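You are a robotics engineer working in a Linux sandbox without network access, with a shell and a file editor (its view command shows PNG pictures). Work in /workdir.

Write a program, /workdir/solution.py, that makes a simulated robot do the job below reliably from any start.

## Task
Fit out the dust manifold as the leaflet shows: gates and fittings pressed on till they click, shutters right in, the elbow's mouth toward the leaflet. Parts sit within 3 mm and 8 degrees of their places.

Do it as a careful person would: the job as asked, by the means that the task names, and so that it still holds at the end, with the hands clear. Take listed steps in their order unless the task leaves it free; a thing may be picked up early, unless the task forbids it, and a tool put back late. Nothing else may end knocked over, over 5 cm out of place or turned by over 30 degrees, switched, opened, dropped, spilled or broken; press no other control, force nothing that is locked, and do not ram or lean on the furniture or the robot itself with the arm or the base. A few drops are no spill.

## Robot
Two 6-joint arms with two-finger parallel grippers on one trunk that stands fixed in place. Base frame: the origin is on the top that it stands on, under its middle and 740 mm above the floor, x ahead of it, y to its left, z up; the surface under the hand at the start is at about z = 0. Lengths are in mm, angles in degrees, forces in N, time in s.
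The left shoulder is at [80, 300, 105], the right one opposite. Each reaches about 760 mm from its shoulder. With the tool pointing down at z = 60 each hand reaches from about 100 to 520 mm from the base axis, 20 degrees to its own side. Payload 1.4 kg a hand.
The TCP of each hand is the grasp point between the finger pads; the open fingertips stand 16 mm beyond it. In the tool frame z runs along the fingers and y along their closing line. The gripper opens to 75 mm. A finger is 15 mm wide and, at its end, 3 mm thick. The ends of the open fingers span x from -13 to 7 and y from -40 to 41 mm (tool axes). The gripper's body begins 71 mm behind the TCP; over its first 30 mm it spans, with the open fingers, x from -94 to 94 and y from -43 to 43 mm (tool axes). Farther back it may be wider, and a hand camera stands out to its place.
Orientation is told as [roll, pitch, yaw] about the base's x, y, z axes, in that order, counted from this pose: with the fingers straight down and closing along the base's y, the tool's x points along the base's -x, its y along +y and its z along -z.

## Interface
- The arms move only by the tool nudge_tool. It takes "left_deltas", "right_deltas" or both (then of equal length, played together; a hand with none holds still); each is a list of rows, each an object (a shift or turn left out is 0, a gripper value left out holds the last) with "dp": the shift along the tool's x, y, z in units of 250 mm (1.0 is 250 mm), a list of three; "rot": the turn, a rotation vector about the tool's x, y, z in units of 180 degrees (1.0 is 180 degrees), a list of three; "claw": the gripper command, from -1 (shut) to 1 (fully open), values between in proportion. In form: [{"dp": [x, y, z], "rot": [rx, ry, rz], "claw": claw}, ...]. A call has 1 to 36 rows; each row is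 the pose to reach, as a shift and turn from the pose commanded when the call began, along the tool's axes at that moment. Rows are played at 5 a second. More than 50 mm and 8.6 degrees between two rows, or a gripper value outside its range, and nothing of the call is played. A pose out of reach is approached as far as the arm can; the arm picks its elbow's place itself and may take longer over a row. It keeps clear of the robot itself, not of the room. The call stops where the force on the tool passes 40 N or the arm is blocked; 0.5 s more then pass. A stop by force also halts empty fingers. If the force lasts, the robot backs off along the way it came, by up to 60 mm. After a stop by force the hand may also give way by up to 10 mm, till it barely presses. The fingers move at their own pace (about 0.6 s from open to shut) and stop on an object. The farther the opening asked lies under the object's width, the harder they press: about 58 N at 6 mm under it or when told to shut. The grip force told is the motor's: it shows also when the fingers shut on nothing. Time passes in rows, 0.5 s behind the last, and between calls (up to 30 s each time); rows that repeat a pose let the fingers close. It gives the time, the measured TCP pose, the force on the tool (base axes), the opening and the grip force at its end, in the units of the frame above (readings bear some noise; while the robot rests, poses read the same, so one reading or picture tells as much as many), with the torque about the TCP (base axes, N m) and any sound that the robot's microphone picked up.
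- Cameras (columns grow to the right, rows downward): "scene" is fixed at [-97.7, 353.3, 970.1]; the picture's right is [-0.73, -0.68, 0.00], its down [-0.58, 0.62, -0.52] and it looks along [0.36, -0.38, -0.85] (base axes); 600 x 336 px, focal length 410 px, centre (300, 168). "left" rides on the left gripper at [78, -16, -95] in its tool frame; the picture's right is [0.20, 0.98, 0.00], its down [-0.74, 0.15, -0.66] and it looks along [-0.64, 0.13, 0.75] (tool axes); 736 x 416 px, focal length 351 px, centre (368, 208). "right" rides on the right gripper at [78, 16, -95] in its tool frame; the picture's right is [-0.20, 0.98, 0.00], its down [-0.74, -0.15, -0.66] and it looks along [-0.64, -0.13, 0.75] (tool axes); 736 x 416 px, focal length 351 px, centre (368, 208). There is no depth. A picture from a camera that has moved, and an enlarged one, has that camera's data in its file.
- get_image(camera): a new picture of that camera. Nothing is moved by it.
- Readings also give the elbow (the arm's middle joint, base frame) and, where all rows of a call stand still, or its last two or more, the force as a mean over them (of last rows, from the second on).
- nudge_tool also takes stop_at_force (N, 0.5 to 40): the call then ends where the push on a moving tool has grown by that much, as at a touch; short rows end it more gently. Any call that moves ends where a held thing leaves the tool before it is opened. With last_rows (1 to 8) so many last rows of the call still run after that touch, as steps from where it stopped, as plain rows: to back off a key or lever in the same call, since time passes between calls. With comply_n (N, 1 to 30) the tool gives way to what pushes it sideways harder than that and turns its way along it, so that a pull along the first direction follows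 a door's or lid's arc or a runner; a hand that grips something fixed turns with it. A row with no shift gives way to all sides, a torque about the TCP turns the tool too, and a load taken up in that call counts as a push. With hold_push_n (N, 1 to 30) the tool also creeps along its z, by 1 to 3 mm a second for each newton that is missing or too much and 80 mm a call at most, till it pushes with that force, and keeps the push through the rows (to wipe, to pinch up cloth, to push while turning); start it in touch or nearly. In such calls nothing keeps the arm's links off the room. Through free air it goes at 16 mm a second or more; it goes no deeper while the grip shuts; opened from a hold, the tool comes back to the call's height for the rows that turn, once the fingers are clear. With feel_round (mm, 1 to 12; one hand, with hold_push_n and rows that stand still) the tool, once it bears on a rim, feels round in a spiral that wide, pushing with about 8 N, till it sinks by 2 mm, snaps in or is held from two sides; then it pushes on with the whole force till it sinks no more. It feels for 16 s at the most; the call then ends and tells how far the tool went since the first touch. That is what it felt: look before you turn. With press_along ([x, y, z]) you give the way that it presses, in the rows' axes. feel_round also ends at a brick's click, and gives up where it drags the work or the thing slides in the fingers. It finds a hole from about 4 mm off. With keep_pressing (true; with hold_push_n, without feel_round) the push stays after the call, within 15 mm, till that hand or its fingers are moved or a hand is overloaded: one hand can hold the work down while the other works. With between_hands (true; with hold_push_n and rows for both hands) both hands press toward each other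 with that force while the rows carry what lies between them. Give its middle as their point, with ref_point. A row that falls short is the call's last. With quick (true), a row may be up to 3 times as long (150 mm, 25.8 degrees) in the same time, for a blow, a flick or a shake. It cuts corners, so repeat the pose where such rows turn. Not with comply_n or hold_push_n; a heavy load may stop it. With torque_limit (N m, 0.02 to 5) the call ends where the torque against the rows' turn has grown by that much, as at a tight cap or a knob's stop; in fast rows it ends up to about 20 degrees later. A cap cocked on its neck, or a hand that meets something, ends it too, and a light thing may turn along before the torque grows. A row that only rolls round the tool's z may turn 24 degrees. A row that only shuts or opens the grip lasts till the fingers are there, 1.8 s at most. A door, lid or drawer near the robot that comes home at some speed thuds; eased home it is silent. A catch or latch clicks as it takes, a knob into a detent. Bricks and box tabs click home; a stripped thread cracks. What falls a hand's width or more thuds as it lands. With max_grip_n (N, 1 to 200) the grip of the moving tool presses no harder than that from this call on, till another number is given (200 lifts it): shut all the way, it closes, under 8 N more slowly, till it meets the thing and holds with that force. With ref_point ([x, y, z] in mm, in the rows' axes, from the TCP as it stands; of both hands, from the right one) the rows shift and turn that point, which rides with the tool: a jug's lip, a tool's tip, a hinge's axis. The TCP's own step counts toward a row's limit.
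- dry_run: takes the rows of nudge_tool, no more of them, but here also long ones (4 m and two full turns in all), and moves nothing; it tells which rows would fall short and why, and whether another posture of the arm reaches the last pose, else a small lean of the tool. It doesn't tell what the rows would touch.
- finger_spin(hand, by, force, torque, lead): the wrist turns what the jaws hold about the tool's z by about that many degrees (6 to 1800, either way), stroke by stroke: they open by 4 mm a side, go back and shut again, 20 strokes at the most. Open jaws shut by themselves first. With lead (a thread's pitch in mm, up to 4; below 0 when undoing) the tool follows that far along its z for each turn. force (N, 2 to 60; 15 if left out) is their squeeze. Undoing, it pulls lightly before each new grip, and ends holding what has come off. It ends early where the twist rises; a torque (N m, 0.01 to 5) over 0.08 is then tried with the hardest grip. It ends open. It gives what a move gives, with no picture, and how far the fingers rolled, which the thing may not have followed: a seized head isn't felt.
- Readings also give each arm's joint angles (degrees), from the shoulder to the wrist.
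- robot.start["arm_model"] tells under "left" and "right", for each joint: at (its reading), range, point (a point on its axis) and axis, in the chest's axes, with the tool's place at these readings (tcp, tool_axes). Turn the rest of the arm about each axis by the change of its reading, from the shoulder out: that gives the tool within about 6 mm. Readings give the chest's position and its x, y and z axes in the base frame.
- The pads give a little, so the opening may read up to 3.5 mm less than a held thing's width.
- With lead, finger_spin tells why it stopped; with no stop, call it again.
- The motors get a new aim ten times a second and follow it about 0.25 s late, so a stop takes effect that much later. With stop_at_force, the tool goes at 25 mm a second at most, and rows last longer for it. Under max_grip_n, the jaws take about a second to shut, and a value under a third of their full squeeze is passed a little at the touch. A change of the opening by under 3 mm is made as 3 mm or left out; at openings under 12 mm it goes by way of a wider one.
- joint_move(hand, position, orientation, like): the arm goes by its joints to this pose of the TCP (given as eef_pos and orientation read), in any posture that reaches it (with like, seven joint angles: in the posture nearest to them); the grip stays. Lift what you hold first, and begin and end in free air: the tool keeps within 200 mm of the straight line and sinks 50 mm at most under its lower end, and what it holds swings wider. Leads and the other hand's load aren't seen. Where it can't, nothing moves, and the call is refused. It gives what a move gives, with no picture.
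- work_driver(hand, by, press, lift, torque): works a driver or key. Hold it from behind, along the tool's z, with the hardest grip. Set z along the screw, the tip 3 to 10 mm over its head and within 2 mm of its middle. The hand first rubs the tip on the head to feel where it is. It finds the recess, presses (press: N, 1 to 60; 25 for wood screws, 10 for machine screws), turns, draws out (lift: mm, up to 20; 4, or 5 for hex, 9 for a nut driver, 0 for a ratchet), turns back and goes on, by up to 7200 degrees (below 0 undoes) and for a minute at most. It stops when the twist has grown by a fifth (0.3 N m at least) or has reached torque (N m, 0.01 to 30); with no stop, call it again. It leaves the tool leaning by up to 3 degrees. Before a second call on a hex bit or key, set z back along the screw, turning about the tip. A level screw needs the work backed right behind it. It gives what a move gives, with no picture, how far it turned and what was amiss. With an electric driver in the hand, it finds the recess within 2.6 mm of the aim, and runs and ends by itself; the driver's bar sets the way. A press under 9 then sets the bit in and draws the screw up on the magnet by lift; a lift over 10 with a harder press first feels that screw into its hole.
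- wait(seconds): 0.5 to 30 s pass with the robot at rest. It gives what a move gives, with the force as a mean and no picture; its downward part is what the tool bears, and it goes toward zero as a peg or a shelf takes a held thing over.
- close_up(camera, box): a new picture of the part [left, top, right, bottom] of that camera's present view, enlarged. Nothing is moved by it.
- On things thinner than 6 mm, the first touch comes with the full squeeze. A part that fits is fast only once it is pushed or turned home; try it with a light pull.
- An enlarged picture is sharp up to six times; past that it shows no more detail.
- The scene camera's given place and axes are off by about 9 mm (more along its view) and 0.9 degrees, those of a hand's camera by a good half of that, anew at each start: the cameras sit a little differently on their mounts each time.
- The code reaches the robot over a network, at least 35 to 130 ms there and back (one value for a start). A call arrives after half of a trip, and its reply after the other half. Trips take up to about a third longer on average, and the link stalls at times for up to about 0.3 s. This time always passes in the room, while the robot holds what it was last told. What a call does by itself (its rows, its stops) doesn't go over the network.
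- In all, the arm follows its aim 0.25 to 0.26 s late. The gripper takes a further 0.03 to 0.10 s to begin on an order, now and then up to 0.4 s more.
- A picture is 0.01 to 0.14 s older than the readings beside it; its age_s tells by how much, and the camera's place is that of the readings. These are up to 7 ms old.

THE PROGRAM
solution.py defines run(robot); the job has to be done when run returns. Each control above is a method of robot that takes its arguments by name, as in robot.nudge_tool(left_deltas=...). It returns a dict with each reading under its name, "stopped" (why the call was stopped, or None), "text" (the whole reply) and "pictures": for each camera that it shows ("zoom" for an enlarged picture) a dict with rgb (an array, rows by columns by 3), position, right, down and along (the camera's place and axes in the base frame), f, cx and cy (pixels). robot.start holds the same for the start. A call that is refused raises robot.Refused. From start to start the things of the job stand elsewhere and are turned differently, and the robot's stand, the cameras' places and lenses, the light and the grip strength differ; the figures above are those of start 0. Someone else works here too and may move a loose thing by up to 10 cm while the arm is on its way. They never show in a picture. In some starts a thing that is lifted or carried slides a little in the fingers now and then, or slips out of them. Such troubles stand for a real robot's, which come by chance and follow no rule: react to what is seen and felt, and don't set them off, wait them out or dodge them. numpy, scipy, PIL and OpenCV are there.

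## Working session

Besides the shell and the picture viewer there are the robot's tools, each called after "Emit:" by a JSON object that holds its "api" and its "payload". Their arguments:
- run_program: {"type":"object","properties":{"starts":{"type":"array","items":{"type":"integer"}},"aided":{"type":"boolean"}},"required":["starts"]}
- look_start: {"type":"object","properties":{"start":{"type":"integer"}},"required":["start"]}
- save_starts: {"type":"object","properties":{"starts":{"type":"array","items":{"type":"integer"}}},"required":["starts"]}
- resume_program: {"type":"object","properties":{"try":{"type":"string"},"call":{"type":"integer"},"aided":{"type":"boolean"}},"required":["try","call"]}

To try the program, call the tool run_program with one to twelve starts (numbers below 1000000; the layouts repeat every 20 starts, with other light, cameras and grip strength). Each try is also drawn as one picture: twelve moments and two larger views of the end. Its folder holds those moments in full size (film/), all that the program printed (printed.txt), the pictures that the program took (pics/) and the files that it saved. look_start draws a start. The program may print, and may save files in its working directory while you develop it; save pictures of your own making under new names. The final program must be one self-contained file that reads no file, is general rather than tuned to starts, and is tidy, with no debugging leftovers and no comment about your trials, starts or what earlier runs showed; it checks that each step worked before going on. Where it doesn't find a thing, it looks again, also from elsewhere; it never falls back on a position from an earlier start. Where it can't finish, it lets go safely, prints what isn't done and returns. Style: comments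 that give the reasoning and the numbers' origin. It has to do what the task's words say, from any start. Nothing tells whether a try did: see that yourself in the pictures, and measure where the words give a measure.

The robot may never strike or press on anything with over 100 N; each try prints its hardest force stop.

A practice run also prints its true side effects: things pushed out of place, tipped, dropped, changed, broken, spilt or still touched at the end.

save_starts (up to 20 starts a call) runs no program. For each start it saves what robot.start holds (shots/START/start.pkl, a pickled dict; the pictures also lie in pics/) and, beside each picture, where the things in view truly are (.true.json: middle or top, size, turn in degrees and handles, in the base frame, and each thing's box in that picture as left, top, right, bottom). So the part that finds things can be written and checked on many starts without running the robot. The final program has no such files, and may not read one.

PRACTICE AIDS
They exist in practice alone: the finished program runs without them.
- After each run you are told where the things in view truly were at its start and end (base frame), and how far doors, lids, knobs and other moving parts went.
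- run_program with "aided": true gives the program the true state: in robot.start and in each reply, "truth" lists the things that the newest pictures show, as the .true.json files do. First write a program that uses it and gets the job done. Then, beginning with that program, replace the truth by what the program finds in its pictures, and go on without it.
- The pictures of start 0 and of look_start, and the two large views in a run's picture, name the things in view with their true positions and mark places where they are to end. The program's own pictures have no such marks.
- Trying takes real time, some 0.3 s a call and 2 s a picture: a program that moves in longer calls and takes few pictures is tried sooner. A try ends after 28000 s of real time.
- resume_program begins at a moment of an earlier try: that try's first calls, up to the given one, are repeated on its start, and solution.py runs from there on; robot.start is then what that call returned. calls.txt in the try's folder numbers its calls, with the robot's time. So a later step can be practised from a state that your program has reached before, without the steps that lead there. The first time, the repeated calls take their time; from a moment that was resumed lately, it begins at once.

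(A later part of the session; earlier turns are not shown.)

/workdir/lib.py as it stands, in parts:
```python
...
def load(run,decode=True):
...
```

```bash
cd /workdir && cat src/dev.py lib.py dump.py mont.py; ls runs runs/008* tmp exp shots shots/0 shots/0/pics; cat tmp/f5.py; cat tmp/t1.py; cat solution.py | head -80
```

```text
import pickle as _pickle, time as _time, os as _os
class Rec:
    """development only: logs every call and reply"""
    def __init__(s, robot):
        s._r = robot; s.start = robot.start; s.Refused = robot.Refused; s.n = 0
        s.f = open('log.pkl', 'wb'); s.put('start', {}, robot.start)
    def put(s, name, kw, r):
        r = dict(r)
        if 'pictures' in r:
            import cv2
            r['pictures'] = {c: dict(p, rgb=cv2.imencode('.png', p['rgb'])[1].tobytes()) for c, p in r['pictures'].items()}
        _pickle.dump((s.n, name, kw, r), s.f); s.f.flush()
    def note(s, tag, **kw):
        _pickle.dump((s.n, 'note:' + tag, kw, {}), s.f); s.f.flush()
    def __getattr__(s, name):
        fn = getattr(s._r, name)
        def call(**kw):
            s.n += 1
            r = fn(**kw); s.put(name, kw, r); return r
        return call
import pickle,cv2,numpy as np,glob,sys
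sys.path.insert(0,'/workdir/src')
np.set_printoptions(precision=2,suppress=True,linewidth=170)
def load(run,decode=True):
    f=glob.glob(f'/workdir/runs/{run}*/**/log.pkl',recursive=True)[0]
    out=[]
    with open(f,'rb') as h:
        while True:
            try: e=pickle.load(h)
            except EOFError: break
            if decode:
              for p in e[3].get('pictures',{}).values():
                p['rgb']=cv2.imdecode(np.frombuffer(p['rgb'],np.uint8),1)
            out.append(e)
    return out
import sys,os,shutil
from lib import *
L=load(sys.argv[1]);d=f'tmp/v{int(sys.argv[1][:3])}';shutil.rmtree(d,ignore_errors=True);os.makedirs(d)
k=0;nm=''
for n,name,kw,r in L:
    if name=='note:view': nm=kw['name']
    if name in('close_up','get_image'):
        for c,p in r['pictures'].items():
            im=p['rgb'][:,:,::-1]
            cv2.imwrite(f'{d}/{k:02d}_{nm}.png',im if kw['camera']=='scene' else im[::-1,::-1]);k+=1
print(sorted(os.listdir(d)))
import sys
from PIL import Image, ImageDraw
def mont(files,out,cols=3,w=None):
    ims=[Image.open(f).convert('RGB') for f in files]
    if w: ims=[i.resize((w,int(i.height*w/i.width)),Image.LANCZOS) for i in ims]
    W=max(i.width for i in ims);H=max(i.height for i in ims)
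    rows=(len(ims)+cols-1)//cols
    M=Image.new('RGB',(W*min(cols,len(ims)),H*rows))
    for k,(i,f) in enumerate(zip(ims,files)):
        ImageDraw.Draw(i).text((2,2),f.split('/')[-1],fill=(255,0,255))
        M.paste(i,((k%cols)*W,(k//cols)*H))
    M.save(out)
if __name__=='__main__':
    mont(sys.argv[4:],sys.argv[1],int(sys.argv[2]),int(sys.argv[3]) or None)
exp:
base.py
e1.py
e2.py
e3.py
e4.py

runs:
002_start1
003_start10
004_start10
005_start10
006_start10
007_start10
008_start0

runs/008_start0:
calls.txt
film
film.png
log.pkl
pics
printed.txt
solution.py

shots:
0
1
10
11
12
13
14
15
16
17
18
19
2
3
4
5
6
7
8
9

shots/0:
pics
start.pkl

shots/0/pics:
000_left.json
000_left.png
000_left.true.json
000_right.json
000_right.png
000_right.true.json
000_scene.json
000_scene.png
000_scene.true.json

tmp:
a1.py
a2.py
a3.py
a4.py
a5.py
c1.pkl
c1.py
c2.pkl
c2.py
c3.pkl
c3.py
c4.py
c5.py
f1.py
f2.py
f3.py
f4.py
f5.py
fing.pkl
fitlib.py
g1.py
g2.py
g3.py
g4.py
g5.py
gM.pkl
k0.py
m.png
m2.png
mM.pkl
oM.pkl
sc0.png
sc1.png
sc2.png
sc3.png
sc4.png
t.py
t1.py
v5
v7
v8
exec(open('/workdir/tmp/fitlib.py').read())
from scipy.optimize import least_squares
HUE={'red':0,'yellow':48,'green':125,'blue':218}
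def blobs(v,c):
    hsv=cv2.cvtColor(v.smooth/255,cv2.COLOR_RGB2HSV);d=np.abs((hsv[...,0]-HUE[c]+180)%360-180)
    m=((d<{'red':10,'yellow':8}.get(c,25))&(hsv[...,1]>{'yellow':.7}.get(c,.5))&(hsv[...,2]>.1)).astype(np.uint8)
    n,l,st,ce=cv2.connectedComponentsWithStats(m);return [np.array([s[0]+s[2]/2,s[1]+s[3]/2]) for s in st[1:] if s[4]>300]
def maninit(v,W):
    M=inv(v.T)@W;P=np.array([[0,(1.5-k)*88,68] for k in range(4)]);uv=v.project(apply(M,P));obs=[]
    for k,c in enumerate(HUE):
        b=blobs(v,c)
        if b:
            q=min(b,key=lambda q:np.linalg.norm(q-uv[k]))
            if np.linalg.norm(q-uv[k])<70: obs.append((k,q))
    def res(x):
        uv=v.project(apply(shifted(M,x,np.array([0,0,120.])),P));return np.r_[np.concatenate([(uv[k]-q)/2 for k,q in obs]),x[:3]/10,x[3:]/4]
    return shifted(M,least_squares(res,np.zeros(6),loss='soft_l1').x,np.array([0,0,120.]))
if __name__=='__main__':
  V=views('006');vs=[v for v in V if v.name=='man']
  def rings(pitch=88,rh=16,ro=24.5,ri=20.4,ch=1.2,cho=1.2,zi=1):
    return Mesh(*[moved(pose(None,[0,(1.5-k)*pitch,60]),lathe([(ro,0)]+rim(ri,ro,rh,cho,ch)+[(ri,zi)])) for k in range(4)])
  p=defaults(rings);m=rings()
  Ms=[maninit(v,pose(rz(2),[478,8,0])) for v in vs]
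  for k in range(2):
    m=rings(**p);Ms=[max([fit(v,m,shifted(M,np.random.randn(6)*[1,1,3,1,1,1]*(i>0),M[:3,3]),(3,2,1.5,1,.7,.5,.35,.25)) for i in range(5)],key=lambda t:t[1])[0] for v,M in zip(vs,Ms)]
    p,Ms=bundle(vs,Ms,rings,p,['pitch','rh','ri','zi'],sig=.5 if k==0 else .3)
  q=defaults(manifold_mesh);q.update(p);q.update(hw=40,y0=-180,y1=180,fw=54)
  for sig in (1.5,.8,.4):
    q2,_=bundle(vs,list(Ms),manifold_mesh,q,['hw','y0','y1','fw','fh','top'],sig=sig);q=q2
  m=manifold_mesh(**q);Ms=[fit(v,m,M@pose(None,[0,0,60-q['top']]),(1,.7,.5,.3))[0] for v,M in zip(vs,Ms)]
  q,Ms=bundle(vs,Ms,manifold_mesh,q,['pitch','rh','hw','y0','y1','fw','fh','top'],sig=.3);m=manifold_mesh(**q)
  for v,M in zip(vs,Ms): D=v.T@M;print(fit(v,m,M,(.3,))[1],D[:3,3],Rotation.from_matrix(D[:3,:3]).as_euler('xyz',degrees=True))
  pickle.dump(Ms,open('tmp/mM.pkl','wb'))
  save([draw(vs[j],[(m,Ms[j])],2)[300:] for j in (1,5)],'tmp/m2.png',1)
import time
t=time.time()
for f in ('10_geometry','20_mesh','30_gripper','35_things','40_vision','50_arm'): exec(open(f'/workdir/s/{f}.py').read())
np.set_printoptions(precision=2,suppress=True,linewidth=170)
K=make_kinds();print(time.time()-t)
for n,k in K.items(): print(n,len(k.grip),len(k.balls),sorted(set(zip(k.width.tolist(),k.lean.tolist()))) if n in('elbow','reducer','shutter') else '')
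q=np.array([10,20,90,60,15,-30.]);print(joint_angles(1,tool_pose(1,q)),len(gripper_balls(1,50)))
import pickle
class R: pass
for s in range(20):
    r=R();r.start=pickle.load(open(f'shots/{s}/start.pkl','rb'));r.get_image=lambda camera:r.start
    o=[]
    for h in ('left','right'):
        a=Arm(r,h);m,sc=a.find_mount();o.append((between(a.mount,m),round(sc,2)))
    print(s,*o[0],*o[1])
import numpy as np
from scipy.spatial.transform import Rotation

def rx(a):
    c, s = np.cos(np.radians(a)), np.sin(np.radians(a))
    return np.array([[1, 0, 0], [0, c, -s], [0, s, c]])
def ry(a):
    c, s = np.cos(np.radians(a)), np.sin(np.radians(a))
    return np.array([[c, 0, s], [0, 1, 0], [-s, 0, c]])
def rz(a):
    c, s = np.cos(np.radians(a)), np.sin(np.radians(a))
    return np.array([[c, -s, 0], [s, c, 0], [0, 0, 1]])
def pose(R=None, p=None):
    T = np.eye(4)
    if R is not None: T[:3, :3] = R
    if p is not None: T[:3, 3] = p
    return T
def inv(T):
    return pose(T[:3, :3].T, -T[:3, :3].T @ T[:3, 3])
def rotvec(R):
    return np.degrees(Rotation.from_matrix(R).as_rotvec())
def rotmat(v):
    return Rotation.from_rotvec(np.radians(v)).as_matrix()
DOWN = np.diag([-1.0, 1.0, -1.0])
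def from_rpy(o): return rz(o[2]) @ ry(o[1]) @ rx(o[0]) @ DOWN
def to_rpy(R): return Rotation.from_matrix(R @ DOWN).as_euler('xyz', degrees=True)
SIDE = {'left': 1, 'right': -1}
def joints_of(hand, q):
    s = SIDE[hand]
    return np.array([-s * q[0], q[1], q[3], q[4], s * (q[5] - 90), s * q[6]])
def joints_to(hand, a):
    s = SIDE[hand]
    return [-s * a[0], a[1], 0.0, a[2], a[3], s * a[4] + 90, s * a[5]]
def chain(hand, a):
    R = rz(a[0]); base = np.array([60.0, 300.0 * SIDE[hand], 105.0])
    sh = base + R @ [20, 0, 0]
    el = sh + R @ ry(a[1]) @ [0, 0, 264]
    wr = el + R @ ry(a[1] + a[2] - 90) @ [245, 0, 60]
    R4 = R @ ry(a[1] + a[2] + a[3] - 180)
    w = wr + R4 @ [0, 0, -74]
    R5 = R4 @ rx(a[4])
    Rt = R5 @ rz(a[5]) @ DOWN
    pts = [base, sh, el, wr, w, w]
    axes = [np.array([0, 0, 1.0]), R[:, 1], R[:, 1], R[:, 1], R4[:, 0], R5[:, 2]]
    return pose(Rt, w + Rt @ [44, 0, 166.3]), np.array(pts), np.array(axes)
def fk(hand, a): return chain(hand, a)[0]
def limits(hand):
    lo = np.array([-148 if hand == 'right' else -173, -88, 2, -88, -88, -118.0])
    hi = np.array([173 if hand == 'right' else 148, 118, 175, 88, 88, 118.0])
    return lo, hi
def ik(hand, T):
    Rt = T[:3, :3]
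    w = T[:3, 3] - Rt @ [44, 0, 166.3] - [60, 300 * SIDE[hand], 105]
    a1 = np.degrees(np.arctan2(w[1], w[0]))
    M = rz(-a1) @ Rt @ DOWN
    a5 = np.degrees(np.arcsin(np.clip(-M[1, 2], -1, 1)))
    ph = np.degrees(np.arctan2(M[0, 2], M[2, 2]))
    a6 = np.degrees(np.arctan2(M[1, 0], M[1, 1]))
    r = np.hypot(w[0], w[1]) - 20 + 74 * np.sin(np.radians(ph))
    z = w[2] + 74 * np.cos(np.radians(ph))
    L1, L2 = 264.0, np.hypot(245, 60)
    c = (r * r + z * z - L1 * L1 - L2 * L2) / (2 * L1 * L2)
    if abs(c) > 1: return None
    b = np.arccos(c)
    a2 = np.degrees(np.arctan2(r, z) - np.arctan2(L2 * np.sin(b), L1 + L2 * np.cos(b)))
    a3 = np.degrees(b + np.arctan2(60, 245))
    return np.array([a1, a2, a3, ph + 180 - a2 - a3, a5, a6])
def tool(p, heading=0, tilt=0, roll=0):
    return pose(rz(heading) @ ry(-tilt) @ rz(roll) @ DOWN, p)
import pickle as _pickle, time as _time, os as _os
class Rec:
    """development only: logs every call and reply"""
    def __init__(s, robot):
        s._r = robot; s.start = robot.start; s.Refused = robot.Refused; s.n = 0
        s.f = open('log.pkl', 'wb'); s.put('start', {}, robot.start)
    def put(s, name, kw, r):
        r = dict(r)
        if 'pictures' in r:
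            import cv2
            r['pictures'] = {c: dict(p, rgb=cv2.imencode('.png', p['rgb'])[1].tobytes()) for c, p in r['pictures'].items()}
```

View /workdir/start0/pics/000_scene.png

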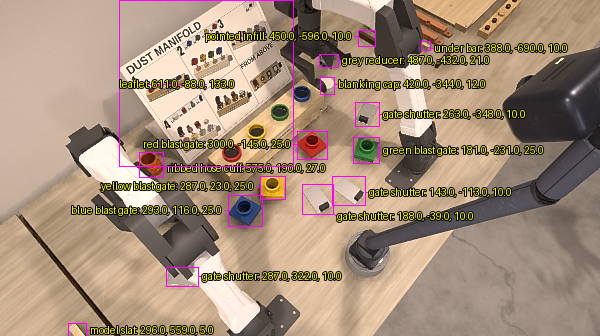

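```bash
cd /workdir && cat > tmp/lay.py <<'E'
import json,glob,numpy as np
for s in range(20):
    T={}
    for c in ('scene','left','right'):
        t=json.load(open(f'shots/{s}/pics/000_{c}.true.json'))
        t=t if isinstance(t,list) else t.get('things',t)
        for o in t:
            T[(o['name'],tuple(np.round(o['centre'][:2])))]=o
    print(s,' | '.join(f"{k[0].replace(' blast gate','').replace('gate shutter','sh').replace('ribbed hose ','').replace('blanking ','').replace('black ','').replace('grey ','')} {k[1][0]:.0f},{k[1][1]:.0f}"+(f" y{o['yaw']:.0f}" if k[0]=='leaflet' else '') for k,o in sorted(T.items()) if any(w in k[0] for w in ('gate','cuff','cap','elbow','reducer','leaflet'))))
E
python3 tmp/lay.py; head -c 900 shots/0/pics/000_left.true.json; ls runs/008_start0/pics | head -5; python3 mont.py tmp/m.png 2 736 $(ls runs/008_start0/pics/*.png | sed -n '5p;12p;30p;60p')
```

```text
0 elbow 436,252 | cap 420,-344 | blue 293,116 | sh 143,-113 | sh 188,-39 | sh 263,-348 | sh 287,322 | green 181,-231 | reducer 487,-432 | leaflet 611,-88 y-90 | red 300,-145 | cuff 575,190 | yellow 287,23
1 elbow 522,278 | cap 267,-489 | blue 357,170 | sh 244,349 | sh 265,-89 | sh 271,31 | sh 323,-339 | green 245,-192 | reducer 484,-423 | leaflet 656,-70 y-89 | red 345,-177 | cuff 231,238 | yellow 366,-13
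2 elbow 428,340 | cap 503,-345 | blue 255,249 | sh 226,-28 | sh 242,118 | sh 260,-316 | sh 311,427 | green 353,-173 | reducer 452,-198 | cuff 522,438 | yellow 363,97
3 elbow 465,301 | cap 417,-376 | blue 154,183 | sh 192,-36 | sh 238,305 | sh 262,51 | sh 266,-397 | green 215,-250 | reducer 531,-282 | red 279,-148 | cuff 330,297 | yellow 290,148
4 elbow 391,367 | cap 411,-395 | blue 404,260 | sh 161,-239 | sh 164,224 | sh 188,-59 | sh 260,61 | green 298,-143 | reducer 318,-321 | red 319,-25 | cuff 282,310 | yellow 277,199
5 elbow 567,355 | cap 277,-423 | blue 274,242 | sh 6,-153 | sh 168,-83 | sh 178,68 | sh 257,385 | green 228,-167 | reducer 498,-214 | leaflet 552,55 y-90 | red 281,-65 | cuff 129,140 | yellow 275,95
6 elbow 585,467 | cap 550,-250 | blue 449,322 | sh 213,-21 | sh 274,-219 | sh 311,442 | sh 327,78 | green 439,-208 | reducer 499,-384 | red 325,-18 | cuff 188,198 | yellow 337,238
7 elbow 523,284 | cap 443,-444 | blue 206,108 | sh 218,307 | sh 271,-195 | sh 303,-312 | sh 348,-28 | green 407,-331 | reducer 574,-320 | leaflet 656,-45 y-88 | red 392,-138 | cuff 354,255 | yellow 370,91
8 elbow 436,211 | cap 245,-488 | blue 336,98 | sh 126,201 | sh 165,-158 | sh 205,-62 | sh 320,-381 | green 446,-387 | reducer 166,-269 | leaflet 612,-118 y-88 | red 312,-258 | cuff 330,283 | yellow 232,25
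9 elbow 524,261 | cap 326,-310 | blue 330,123 | sh 252,-138 | sh 256,-73 | sh 291,239 | sh 349,-445 | green 435,-357 | reducer 584,-507 | leaflet 648,-53 y-86 | red 386,-185 | cuff 380,260 | yellow 267,22
10 elbow 449,268 | cap 454,-275 | blue 336,266 | sh 146,-204 | sh 231,289 | sh 237,38 | sh 343,-4 | green 362,-215 | reducer 215,-300 | red 334,-121 | cuff 236,386 | yellow 300,127
11 elbow 464,477 | cap 271,-131 | blue 474,313 | sh 224,-312 | sh 277,72 | sh 280,399 | sh 319,3 | green 527,-227 | reducer 425,-357 | red 371,-119 | cuff 317,285 | yellow 297,198
12 elbow 564,111 | cap 560,-495 | blue 375,97 | sh 157,-490 | sh 161,-152 | sh 280,281 | sh 300,-170 | green 437,-410 | reducer 295,-424 | leaflet 641,-218 y-91 | red 335,-292 | cuff 155,62 | yellow 337,-43
13 elbow 560,176 | cap 578,-455 | blue 323,125 | sh 226,195 | sh 237,-390 | sh 280,-142 | sh 323,-64 | green 376,-329 | leaflet 658,-154 y-92 | red 268,-216 | cuff 436,257 | yellow 343,40
14 elbow 488,309 | cap 580,-397 | blue 355,146 | sh 197,227 | sh 198,-424 | sh 267,-145 | sh 310,-59 | green 405,-394 | reducer 303,-416 | leaflet 669,-100 y-90 | red 292,-234 | cuff 477,202 | yellow 326,30
15 elbow 497,391 | cap 196,-10 | blue 339,294 | sh 239,-214 | sh 250,147 | sh 312,476 | sh 313,-18 | green 379,-242 | reducer 504,-295 | cuff 248,235 | yellow 383,84
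16 elbow 511,126 | cap 55,-459 | blue 227,-106 | sh 146,18 | sh 250,-340 | sh 254,-187 | sh 267,-640 | green 270,-490 | reducer 635,-623 | leaflet 656,-259 y-87 | red 378,-280 | cuff 132,141 | yellow 388,-116
17 elbow 447,176 | cap 465,-439 | blue 330,58 | sh 175,-451 | sh 206,-226 | sh 276,-70 | sh 304,186 | green 321,-372 | reducer 306,-566 | leaflet 652,-139 y-94 | red 321,-240 | cuff 145,-38 | yellow 384,-67
18 elbow 639,335 | cap 187,-137 | blue 447,358 | sh 221,-220 | sh 222,-39 | sh 284,369 | sh 337,83 | green 346,-186 | reducer 504,-263 | red 346,-65 | cuff 220,93 | yellow 337,172
19 elbow 450,325 | cap 324,-323 | blue 239,195 | sh 199,112 | sh 252,344 | sh 261,-8 | green 476,-266 | reducer 566,-284 | red 375,2 | cuff 494,436 | yellow 342,149
{"time_s": 0.0, "things": [{"name": "gate shutter", "centre": [188.0, -39.0, 10.0], "size": [46.0, 76.0, 20.0], "yaw": -106.0, "tilt": 0, "foot_top_z": [0.0, 20.0]}, {"name": "gate shutter", "centre": [143.0, -113.0, 10.0], "size": [46.0, 76.0, 20.0], "yaw": -89.0, "tilt": 0, "foot_top_z": [0.0, 20.0]}, {"name": "gate shutter", "centre": [287.0, 322.0, 10.0], "size": [46.0, 76.0, 20.0], "yaw": -50.0, "tilt": 0, "foot_top_z": [0.0, 20.0]}, {"name": "gate shutter", "centre": [263.0, -348.0, 10.0], "size": [46.0, 76.0, 20.0], "yaw": -163.0, "tilt": 0, "foot_top_z": [0.0, 20.0]}, {"name": "red blast gate", "centre": [300.0, -145.0, 25.0], "size": [56.0, 60.0, 49.0], "yaw": 83.0, "tilt": 0, "foot_top_z": [0.0, 49.0]}, {"name": "black elbow", "centre": [436.0, 252.0, 23.0], "size": [49.0, 68.0, 74.0], "yaw": -33.0, "tilt": 99, "foot_top_z": [-14.0, 59.0], "box": [211, 54, 354, 196]}, {"name": 000_left.json
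000_left.png
000_right.json
000_right.png
000_scene.json
```

View /workdir/tmp/m.png

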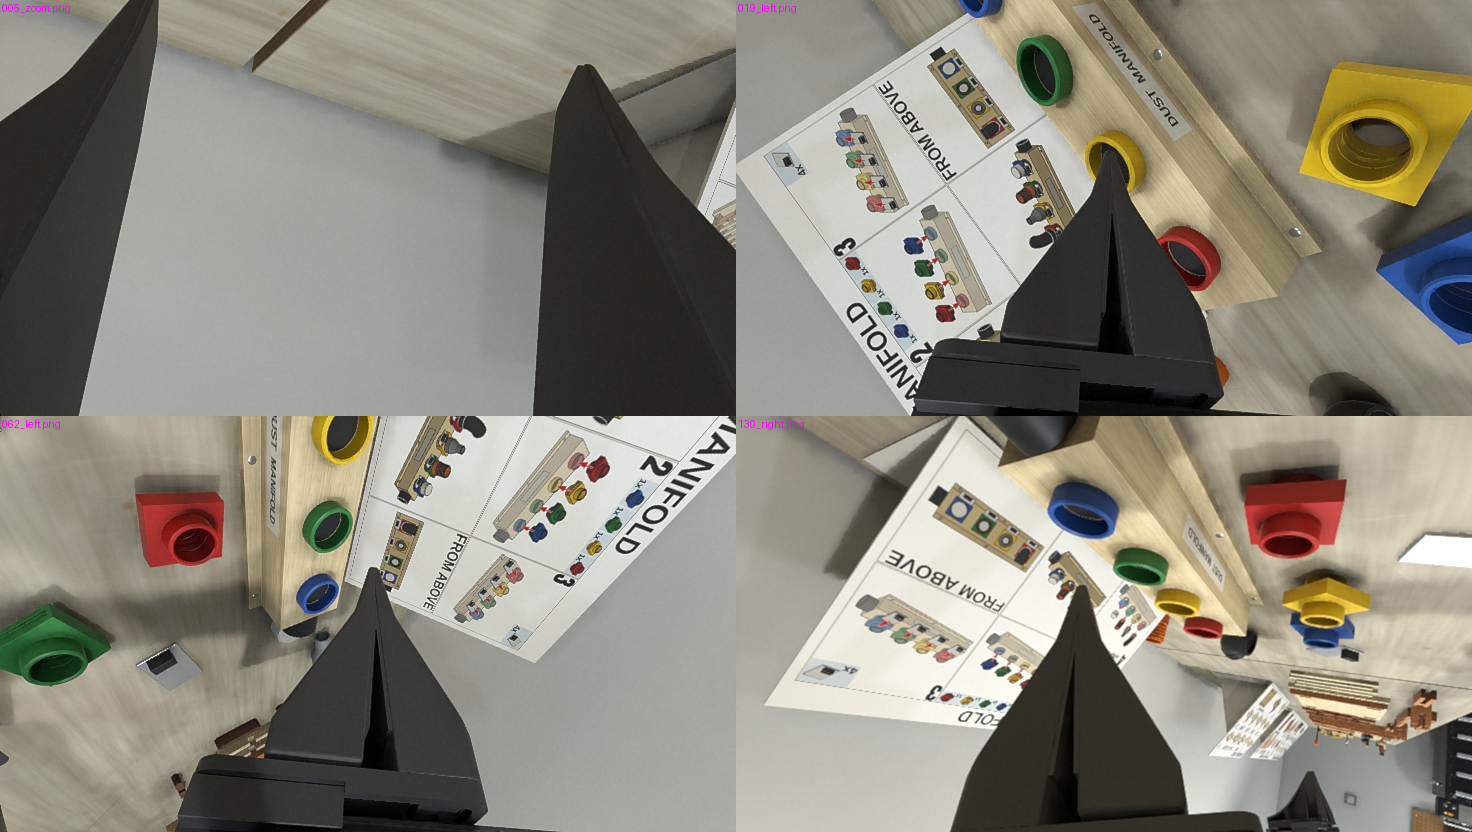

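```bash
cd /workdir && df -h . | tail -1; du -sh runs; grep -h -i -A3 "dry_run" runs/*/calls.txt | head -12; python3 - <<'E'
from lib import *
for run in ('002','003','004','005'):
    try: L=load(run,False)
    except Exception as e: print(run,e); continue
    k=0
    for n,name,kw,r in L:
        if name=='dry_run' and k<3: print(run,{a:b for a,b in r.items() if a!='pictures'});k+=1
        if any('out of reach' in a for a in r) and k<5: print(run,r['text'][:600]);k+=1
E
python3 - <<'E'
import json
for s in range(20):
    T={}
    for c in ('scene','left','right'):
        for o in json.load(open(f'/workdir/shots/{s}/pics/000_{c}.true.json'))['things']: T[(o['name'],tuple(o['centre']))]=o
    o=[v for k,v in T.items() if not any(w in k[0] for w in ('gate','cuff','blanking','elbow','reducer')) and k[0]!='leaflet']
    print(s,len(o),'max top',max([v['foot_top_z'][1] for v in o],default=0),[(v['name'],v['centre'][:2],v['size']) for v in sorted(o,key=lambda v:abs(v['centre'][1]))[:2]])
E
```

```text
/dev/vda        252G  1.8G   80G   3% /
166M	runs
66 53.3 s dry_run
67 53.4 s close_up
68 53.5 s close_up
002 list index out of range
003 list index out of range
004 {'stopped': None, 'text': 'left hand would fall short: row 1 (row 1: joint 4 at its end (1 is at the shoulder); short by 171.0 mm and 0.0 degrees; no clear posture reaches the last pose from here; it does with the tool turned by [0.0, -30.0, 0.0] degrees about the base axes)', 'left hand would fall short': 'row 1 (row 1: joint 4 at its end (1 is at the shoulder); short by 171.0 mm and 0.0 degrees; no clear posture reaches the last pose from here; it does with the tool turned by [0.0, -30.0, 0.0] degrees about the base axes)', 'truth': [{'name': 'gate shutter', 'centre': [237.0, 38.0, 10.0], 'size': [46.0, 76.0, 20.0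], 'yaw': -75.0, 'tilt': 0, 'foot_top_z': [0.0, 20.0]}, {'name': 'gate shutter', 'centre': [343.0, -4.0, 10.0], 'size': [46.0, 76.0, 20.0], 'yaw': -107.0, 'tilt': 0, 'foot_top_z': [0.0, 20.0]}, {'name': 'gate shutter', 'centre': [231.0, 289.0, 10.0], 'size': [46.0, 76.0, 20.0], 'yaw': -11.0, 'tilt': 0, 'foot_top_z': [0.0, 20.0]}, {'name': 'gate shutter', 'centre': [146.0, -204.0, 10.0], 'size': [46.0, 76.0, 20.0], 'yaw': -63.0, 'tilt': 0, 'foot_top_z': [0.0, 20.0]}, {'name': 'red blast gate', 'centre': [334.0, -121.0, 25.0], 'size': [56.0, 60.0, 49.0], 'yaw': -151.0, 'tilt': 0, 'foot_top_z': [0.0, 49.0]}, {'name': 'black elbow', 'centre': [449.0, 268.0, 23.0], 'size': [49.0, 68.0, 74.0], 'yaw': -86.0, 'tilt': 99, 'foot_top_z': [-14.0, 59.0]}, {'name': 'yellow blast gate', 'centre': [300.0, 127.0, 25.0], 'size': [56.0, 60.0, 49.0], 'yaw': -72.0, 'tilt': 0, 'foot_top_z': [0.0, 49.0]}, {'name': 'grey reducer', 'centre': [215.0, -300.0, 21.0], 'size': [49.0, 49.0, 62.0], 'yaw': 106.0, 'tilt': 104, 'foot_top_z': [-10.0, 52.0]}, {'name': 'green blast gate', 'centre': [362.0, -215.0, 25.0], 'size': [56.0, 60.0, 49.0], 'yaw': -8.0, 'tilt': 0, 'foot_top_z': [0.0, 49.0]}, {'name': 'ribbed hose cuff', 'centre': [236.0, 386.0, 27.0], 'size': [49.0, 49.0, 54.0], 'yaw': 166.0, 'tilt': 0, 'foot_top_z': [0.0, 54.0]}, {'name': 'blue blast gate', 'centre': [336.0, 266.0, 25.0], 'size': [56.0, 60.0, 49.0], 'yaw': 142.0, 'tilt': 0, 'foot_top_z': [0.0, 49.0]}, {'name': 'blanking cap', 'centre': [454.0, -275.0, 12.0], 'size': [49.0, 49.0, 24.0], 'yaw': 11.0, 'tilt': 0, 'foot_top_z': [0.0, 24.0]}, {'name': 'pointed infill', 'centre': [380.0, -496.0, 10.0], 'size': [80.0, 12.0, 20.0], 'yaw': 0.0, 'tilt': 0, 'foot_top_z': [0.0, 20.0]}, {'name': 'pointed infill', 'centre': [500.0, -496.0, 10.0],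 'size': [80.0, 12.0, 20.0], 'yaw': 0.0, 'tilt': 0, 'foot_top_z': [0.0, 20.0]}, {'name': 'under bar', 'centre': [438.0, -546.0, 10.0], 'size': [225.0, 12.0, 20.0], 'yaw': 0.0, 'tilt': 0, 'foot_top_z': [0.0, 20.0]}, {'name': 'halved infill', 'centre': [265.0, -580.0, 10.0], 'size': [80.0, 12.0, 20.0], 'yaw': -90.0, 'tilt': 0, 'foot_top_z': [0.0, 20.0]}]}
0 3 max top 20.0 [('model slat', [296.0, 559.0], [171.0, 16.0, 10.0]), ('pointed infill', [450.0, -596.0], [80.0, 12.0, 20.0])]
1 3 max top 20.0 [('pointed infill', [380.0, -546.0], [80.0, 12.0, 20.0]), ('pointed infill', [500.0, -546.0], [80.0, 12.0, 20.0])]
2 5 max top 20.0 [('pointed infill', [380.0, -446.0], [80.0, 12.0, 20.0]), ('pointed infill', [500.0, -446.0], [80.0, 12.0, 20.0])]
3 4 max top 20.0 [('pointed infill', [450.0, -496.0], [80.0, 12.0, 20.0]), ('pointed infill', [330.0, -496.0], [80.0, 12.0, 20.0])]
4 4 max top 20.0 [('pointed infill', [450.0, -496.0], [80.0, 12.0, 20.0]), ('pointed infill', [330.0, -496.0], [80.0, 12.0, 20.0])]
5 3 max top 20.0 [('pointed infill', [400.0, -496.0], [80.0, 12.0, 20.0]), ('pointed infill', [280.0, -496.0], [80.0, 12.0, 20.0])]
6 4 max top 20.0 [('pointed infill', [380.0, -446.0], [80.0, 12.0, 20.0]), ('pointed infill', [500.0, -446.0], [80.0, 12.0, 20.0])]
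7 3 max top 20.0 [('pointed infill', [380.0, -546.0], [80.0, 12.0, 20.0]), ('pointed infill', [500.0, -546.0], [80.0, 12.0, 20.0])]
8 3 max top 20.0 [('pointed infill', [450.0, -596.0], [80.0, 12.0, 20.0]), ('pointed infill', [330.0, -596.0], [80.0, 12.0, 20.0])]
9 3 max top 20.0 [('model slat', [346.0, 559.0], [171.0, 16.0, 10.0]), ('pointed infill', [500.0, -596.0], [80.0, 12.0, 20.0])]
10 4 max top 20.0 [('pointed infill', [380.0, -496.0], [80.0, 12.0, 20.0]), ('pointed infill', [500.0, -496.0], [80.0, 12.0, 20.0])]
11 4 max top 20.0 [('pointed infill', [380.0, -446.0], [80.0, 12.0, 20.0]), ('pointed infill', [500.0, -446.0], [80.0, 12.0, 20.0])]
12 3 max top 10.0 [('model slat', [346.0, 509.0], [171.0, 16.0, 10.0]), ('model slat', [354.0, 556.0], [171.0, 16.0, 10.0])]
13 4 max top 20.0 [('model slat', [346.0, 559.0], [171.0, 16.0, 10.0]), ('pointed infill', [500.0, -596.0], [80.0, 12.0, 20.0])]
14 3 max top 20.0 [('model slat', [346.0, 559.0], [171.0, 16.0, 10.0]), ('pointed infill', [380.0, -596.0], [80.0, 12.0, 20.0])]
15 5 max top 20.0 [('pointed infill', [380.0, -446.0], [80.0, 12.0, 20.0]), ('pointed infill', [500.0, -446.0], [80.0, 12.0, 20.0])]
16 3 max top 10.0 [('model slat', [346.0, 409.0], [171.0, 16.0, 10.0]), ('model slat', [354.0, 456.0], [171.0, 16.0, 10.0])]
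17 3 max top 20.0 [('model slat', [346.0, 509.0], [171.0, 16.0, 10.0]), ('model slat', [354.0, 556.0], [171.0, 16.0, 10.0])]
18 4 max top 20.0 [('pointed infill', [380.0, -446.0], [80.0, 12.0, 20.0]), ('pointed infill', [500.0, -446.0], [80.0, 12.0, 20.0])]
19 5 max top 20.0 [('pointed infill', [380.0, -446.0], [80.0, 12.0, 20.0]), ('pointed infill', [500.0, -446.0], [80.0, 12.0, 20.0])]
```

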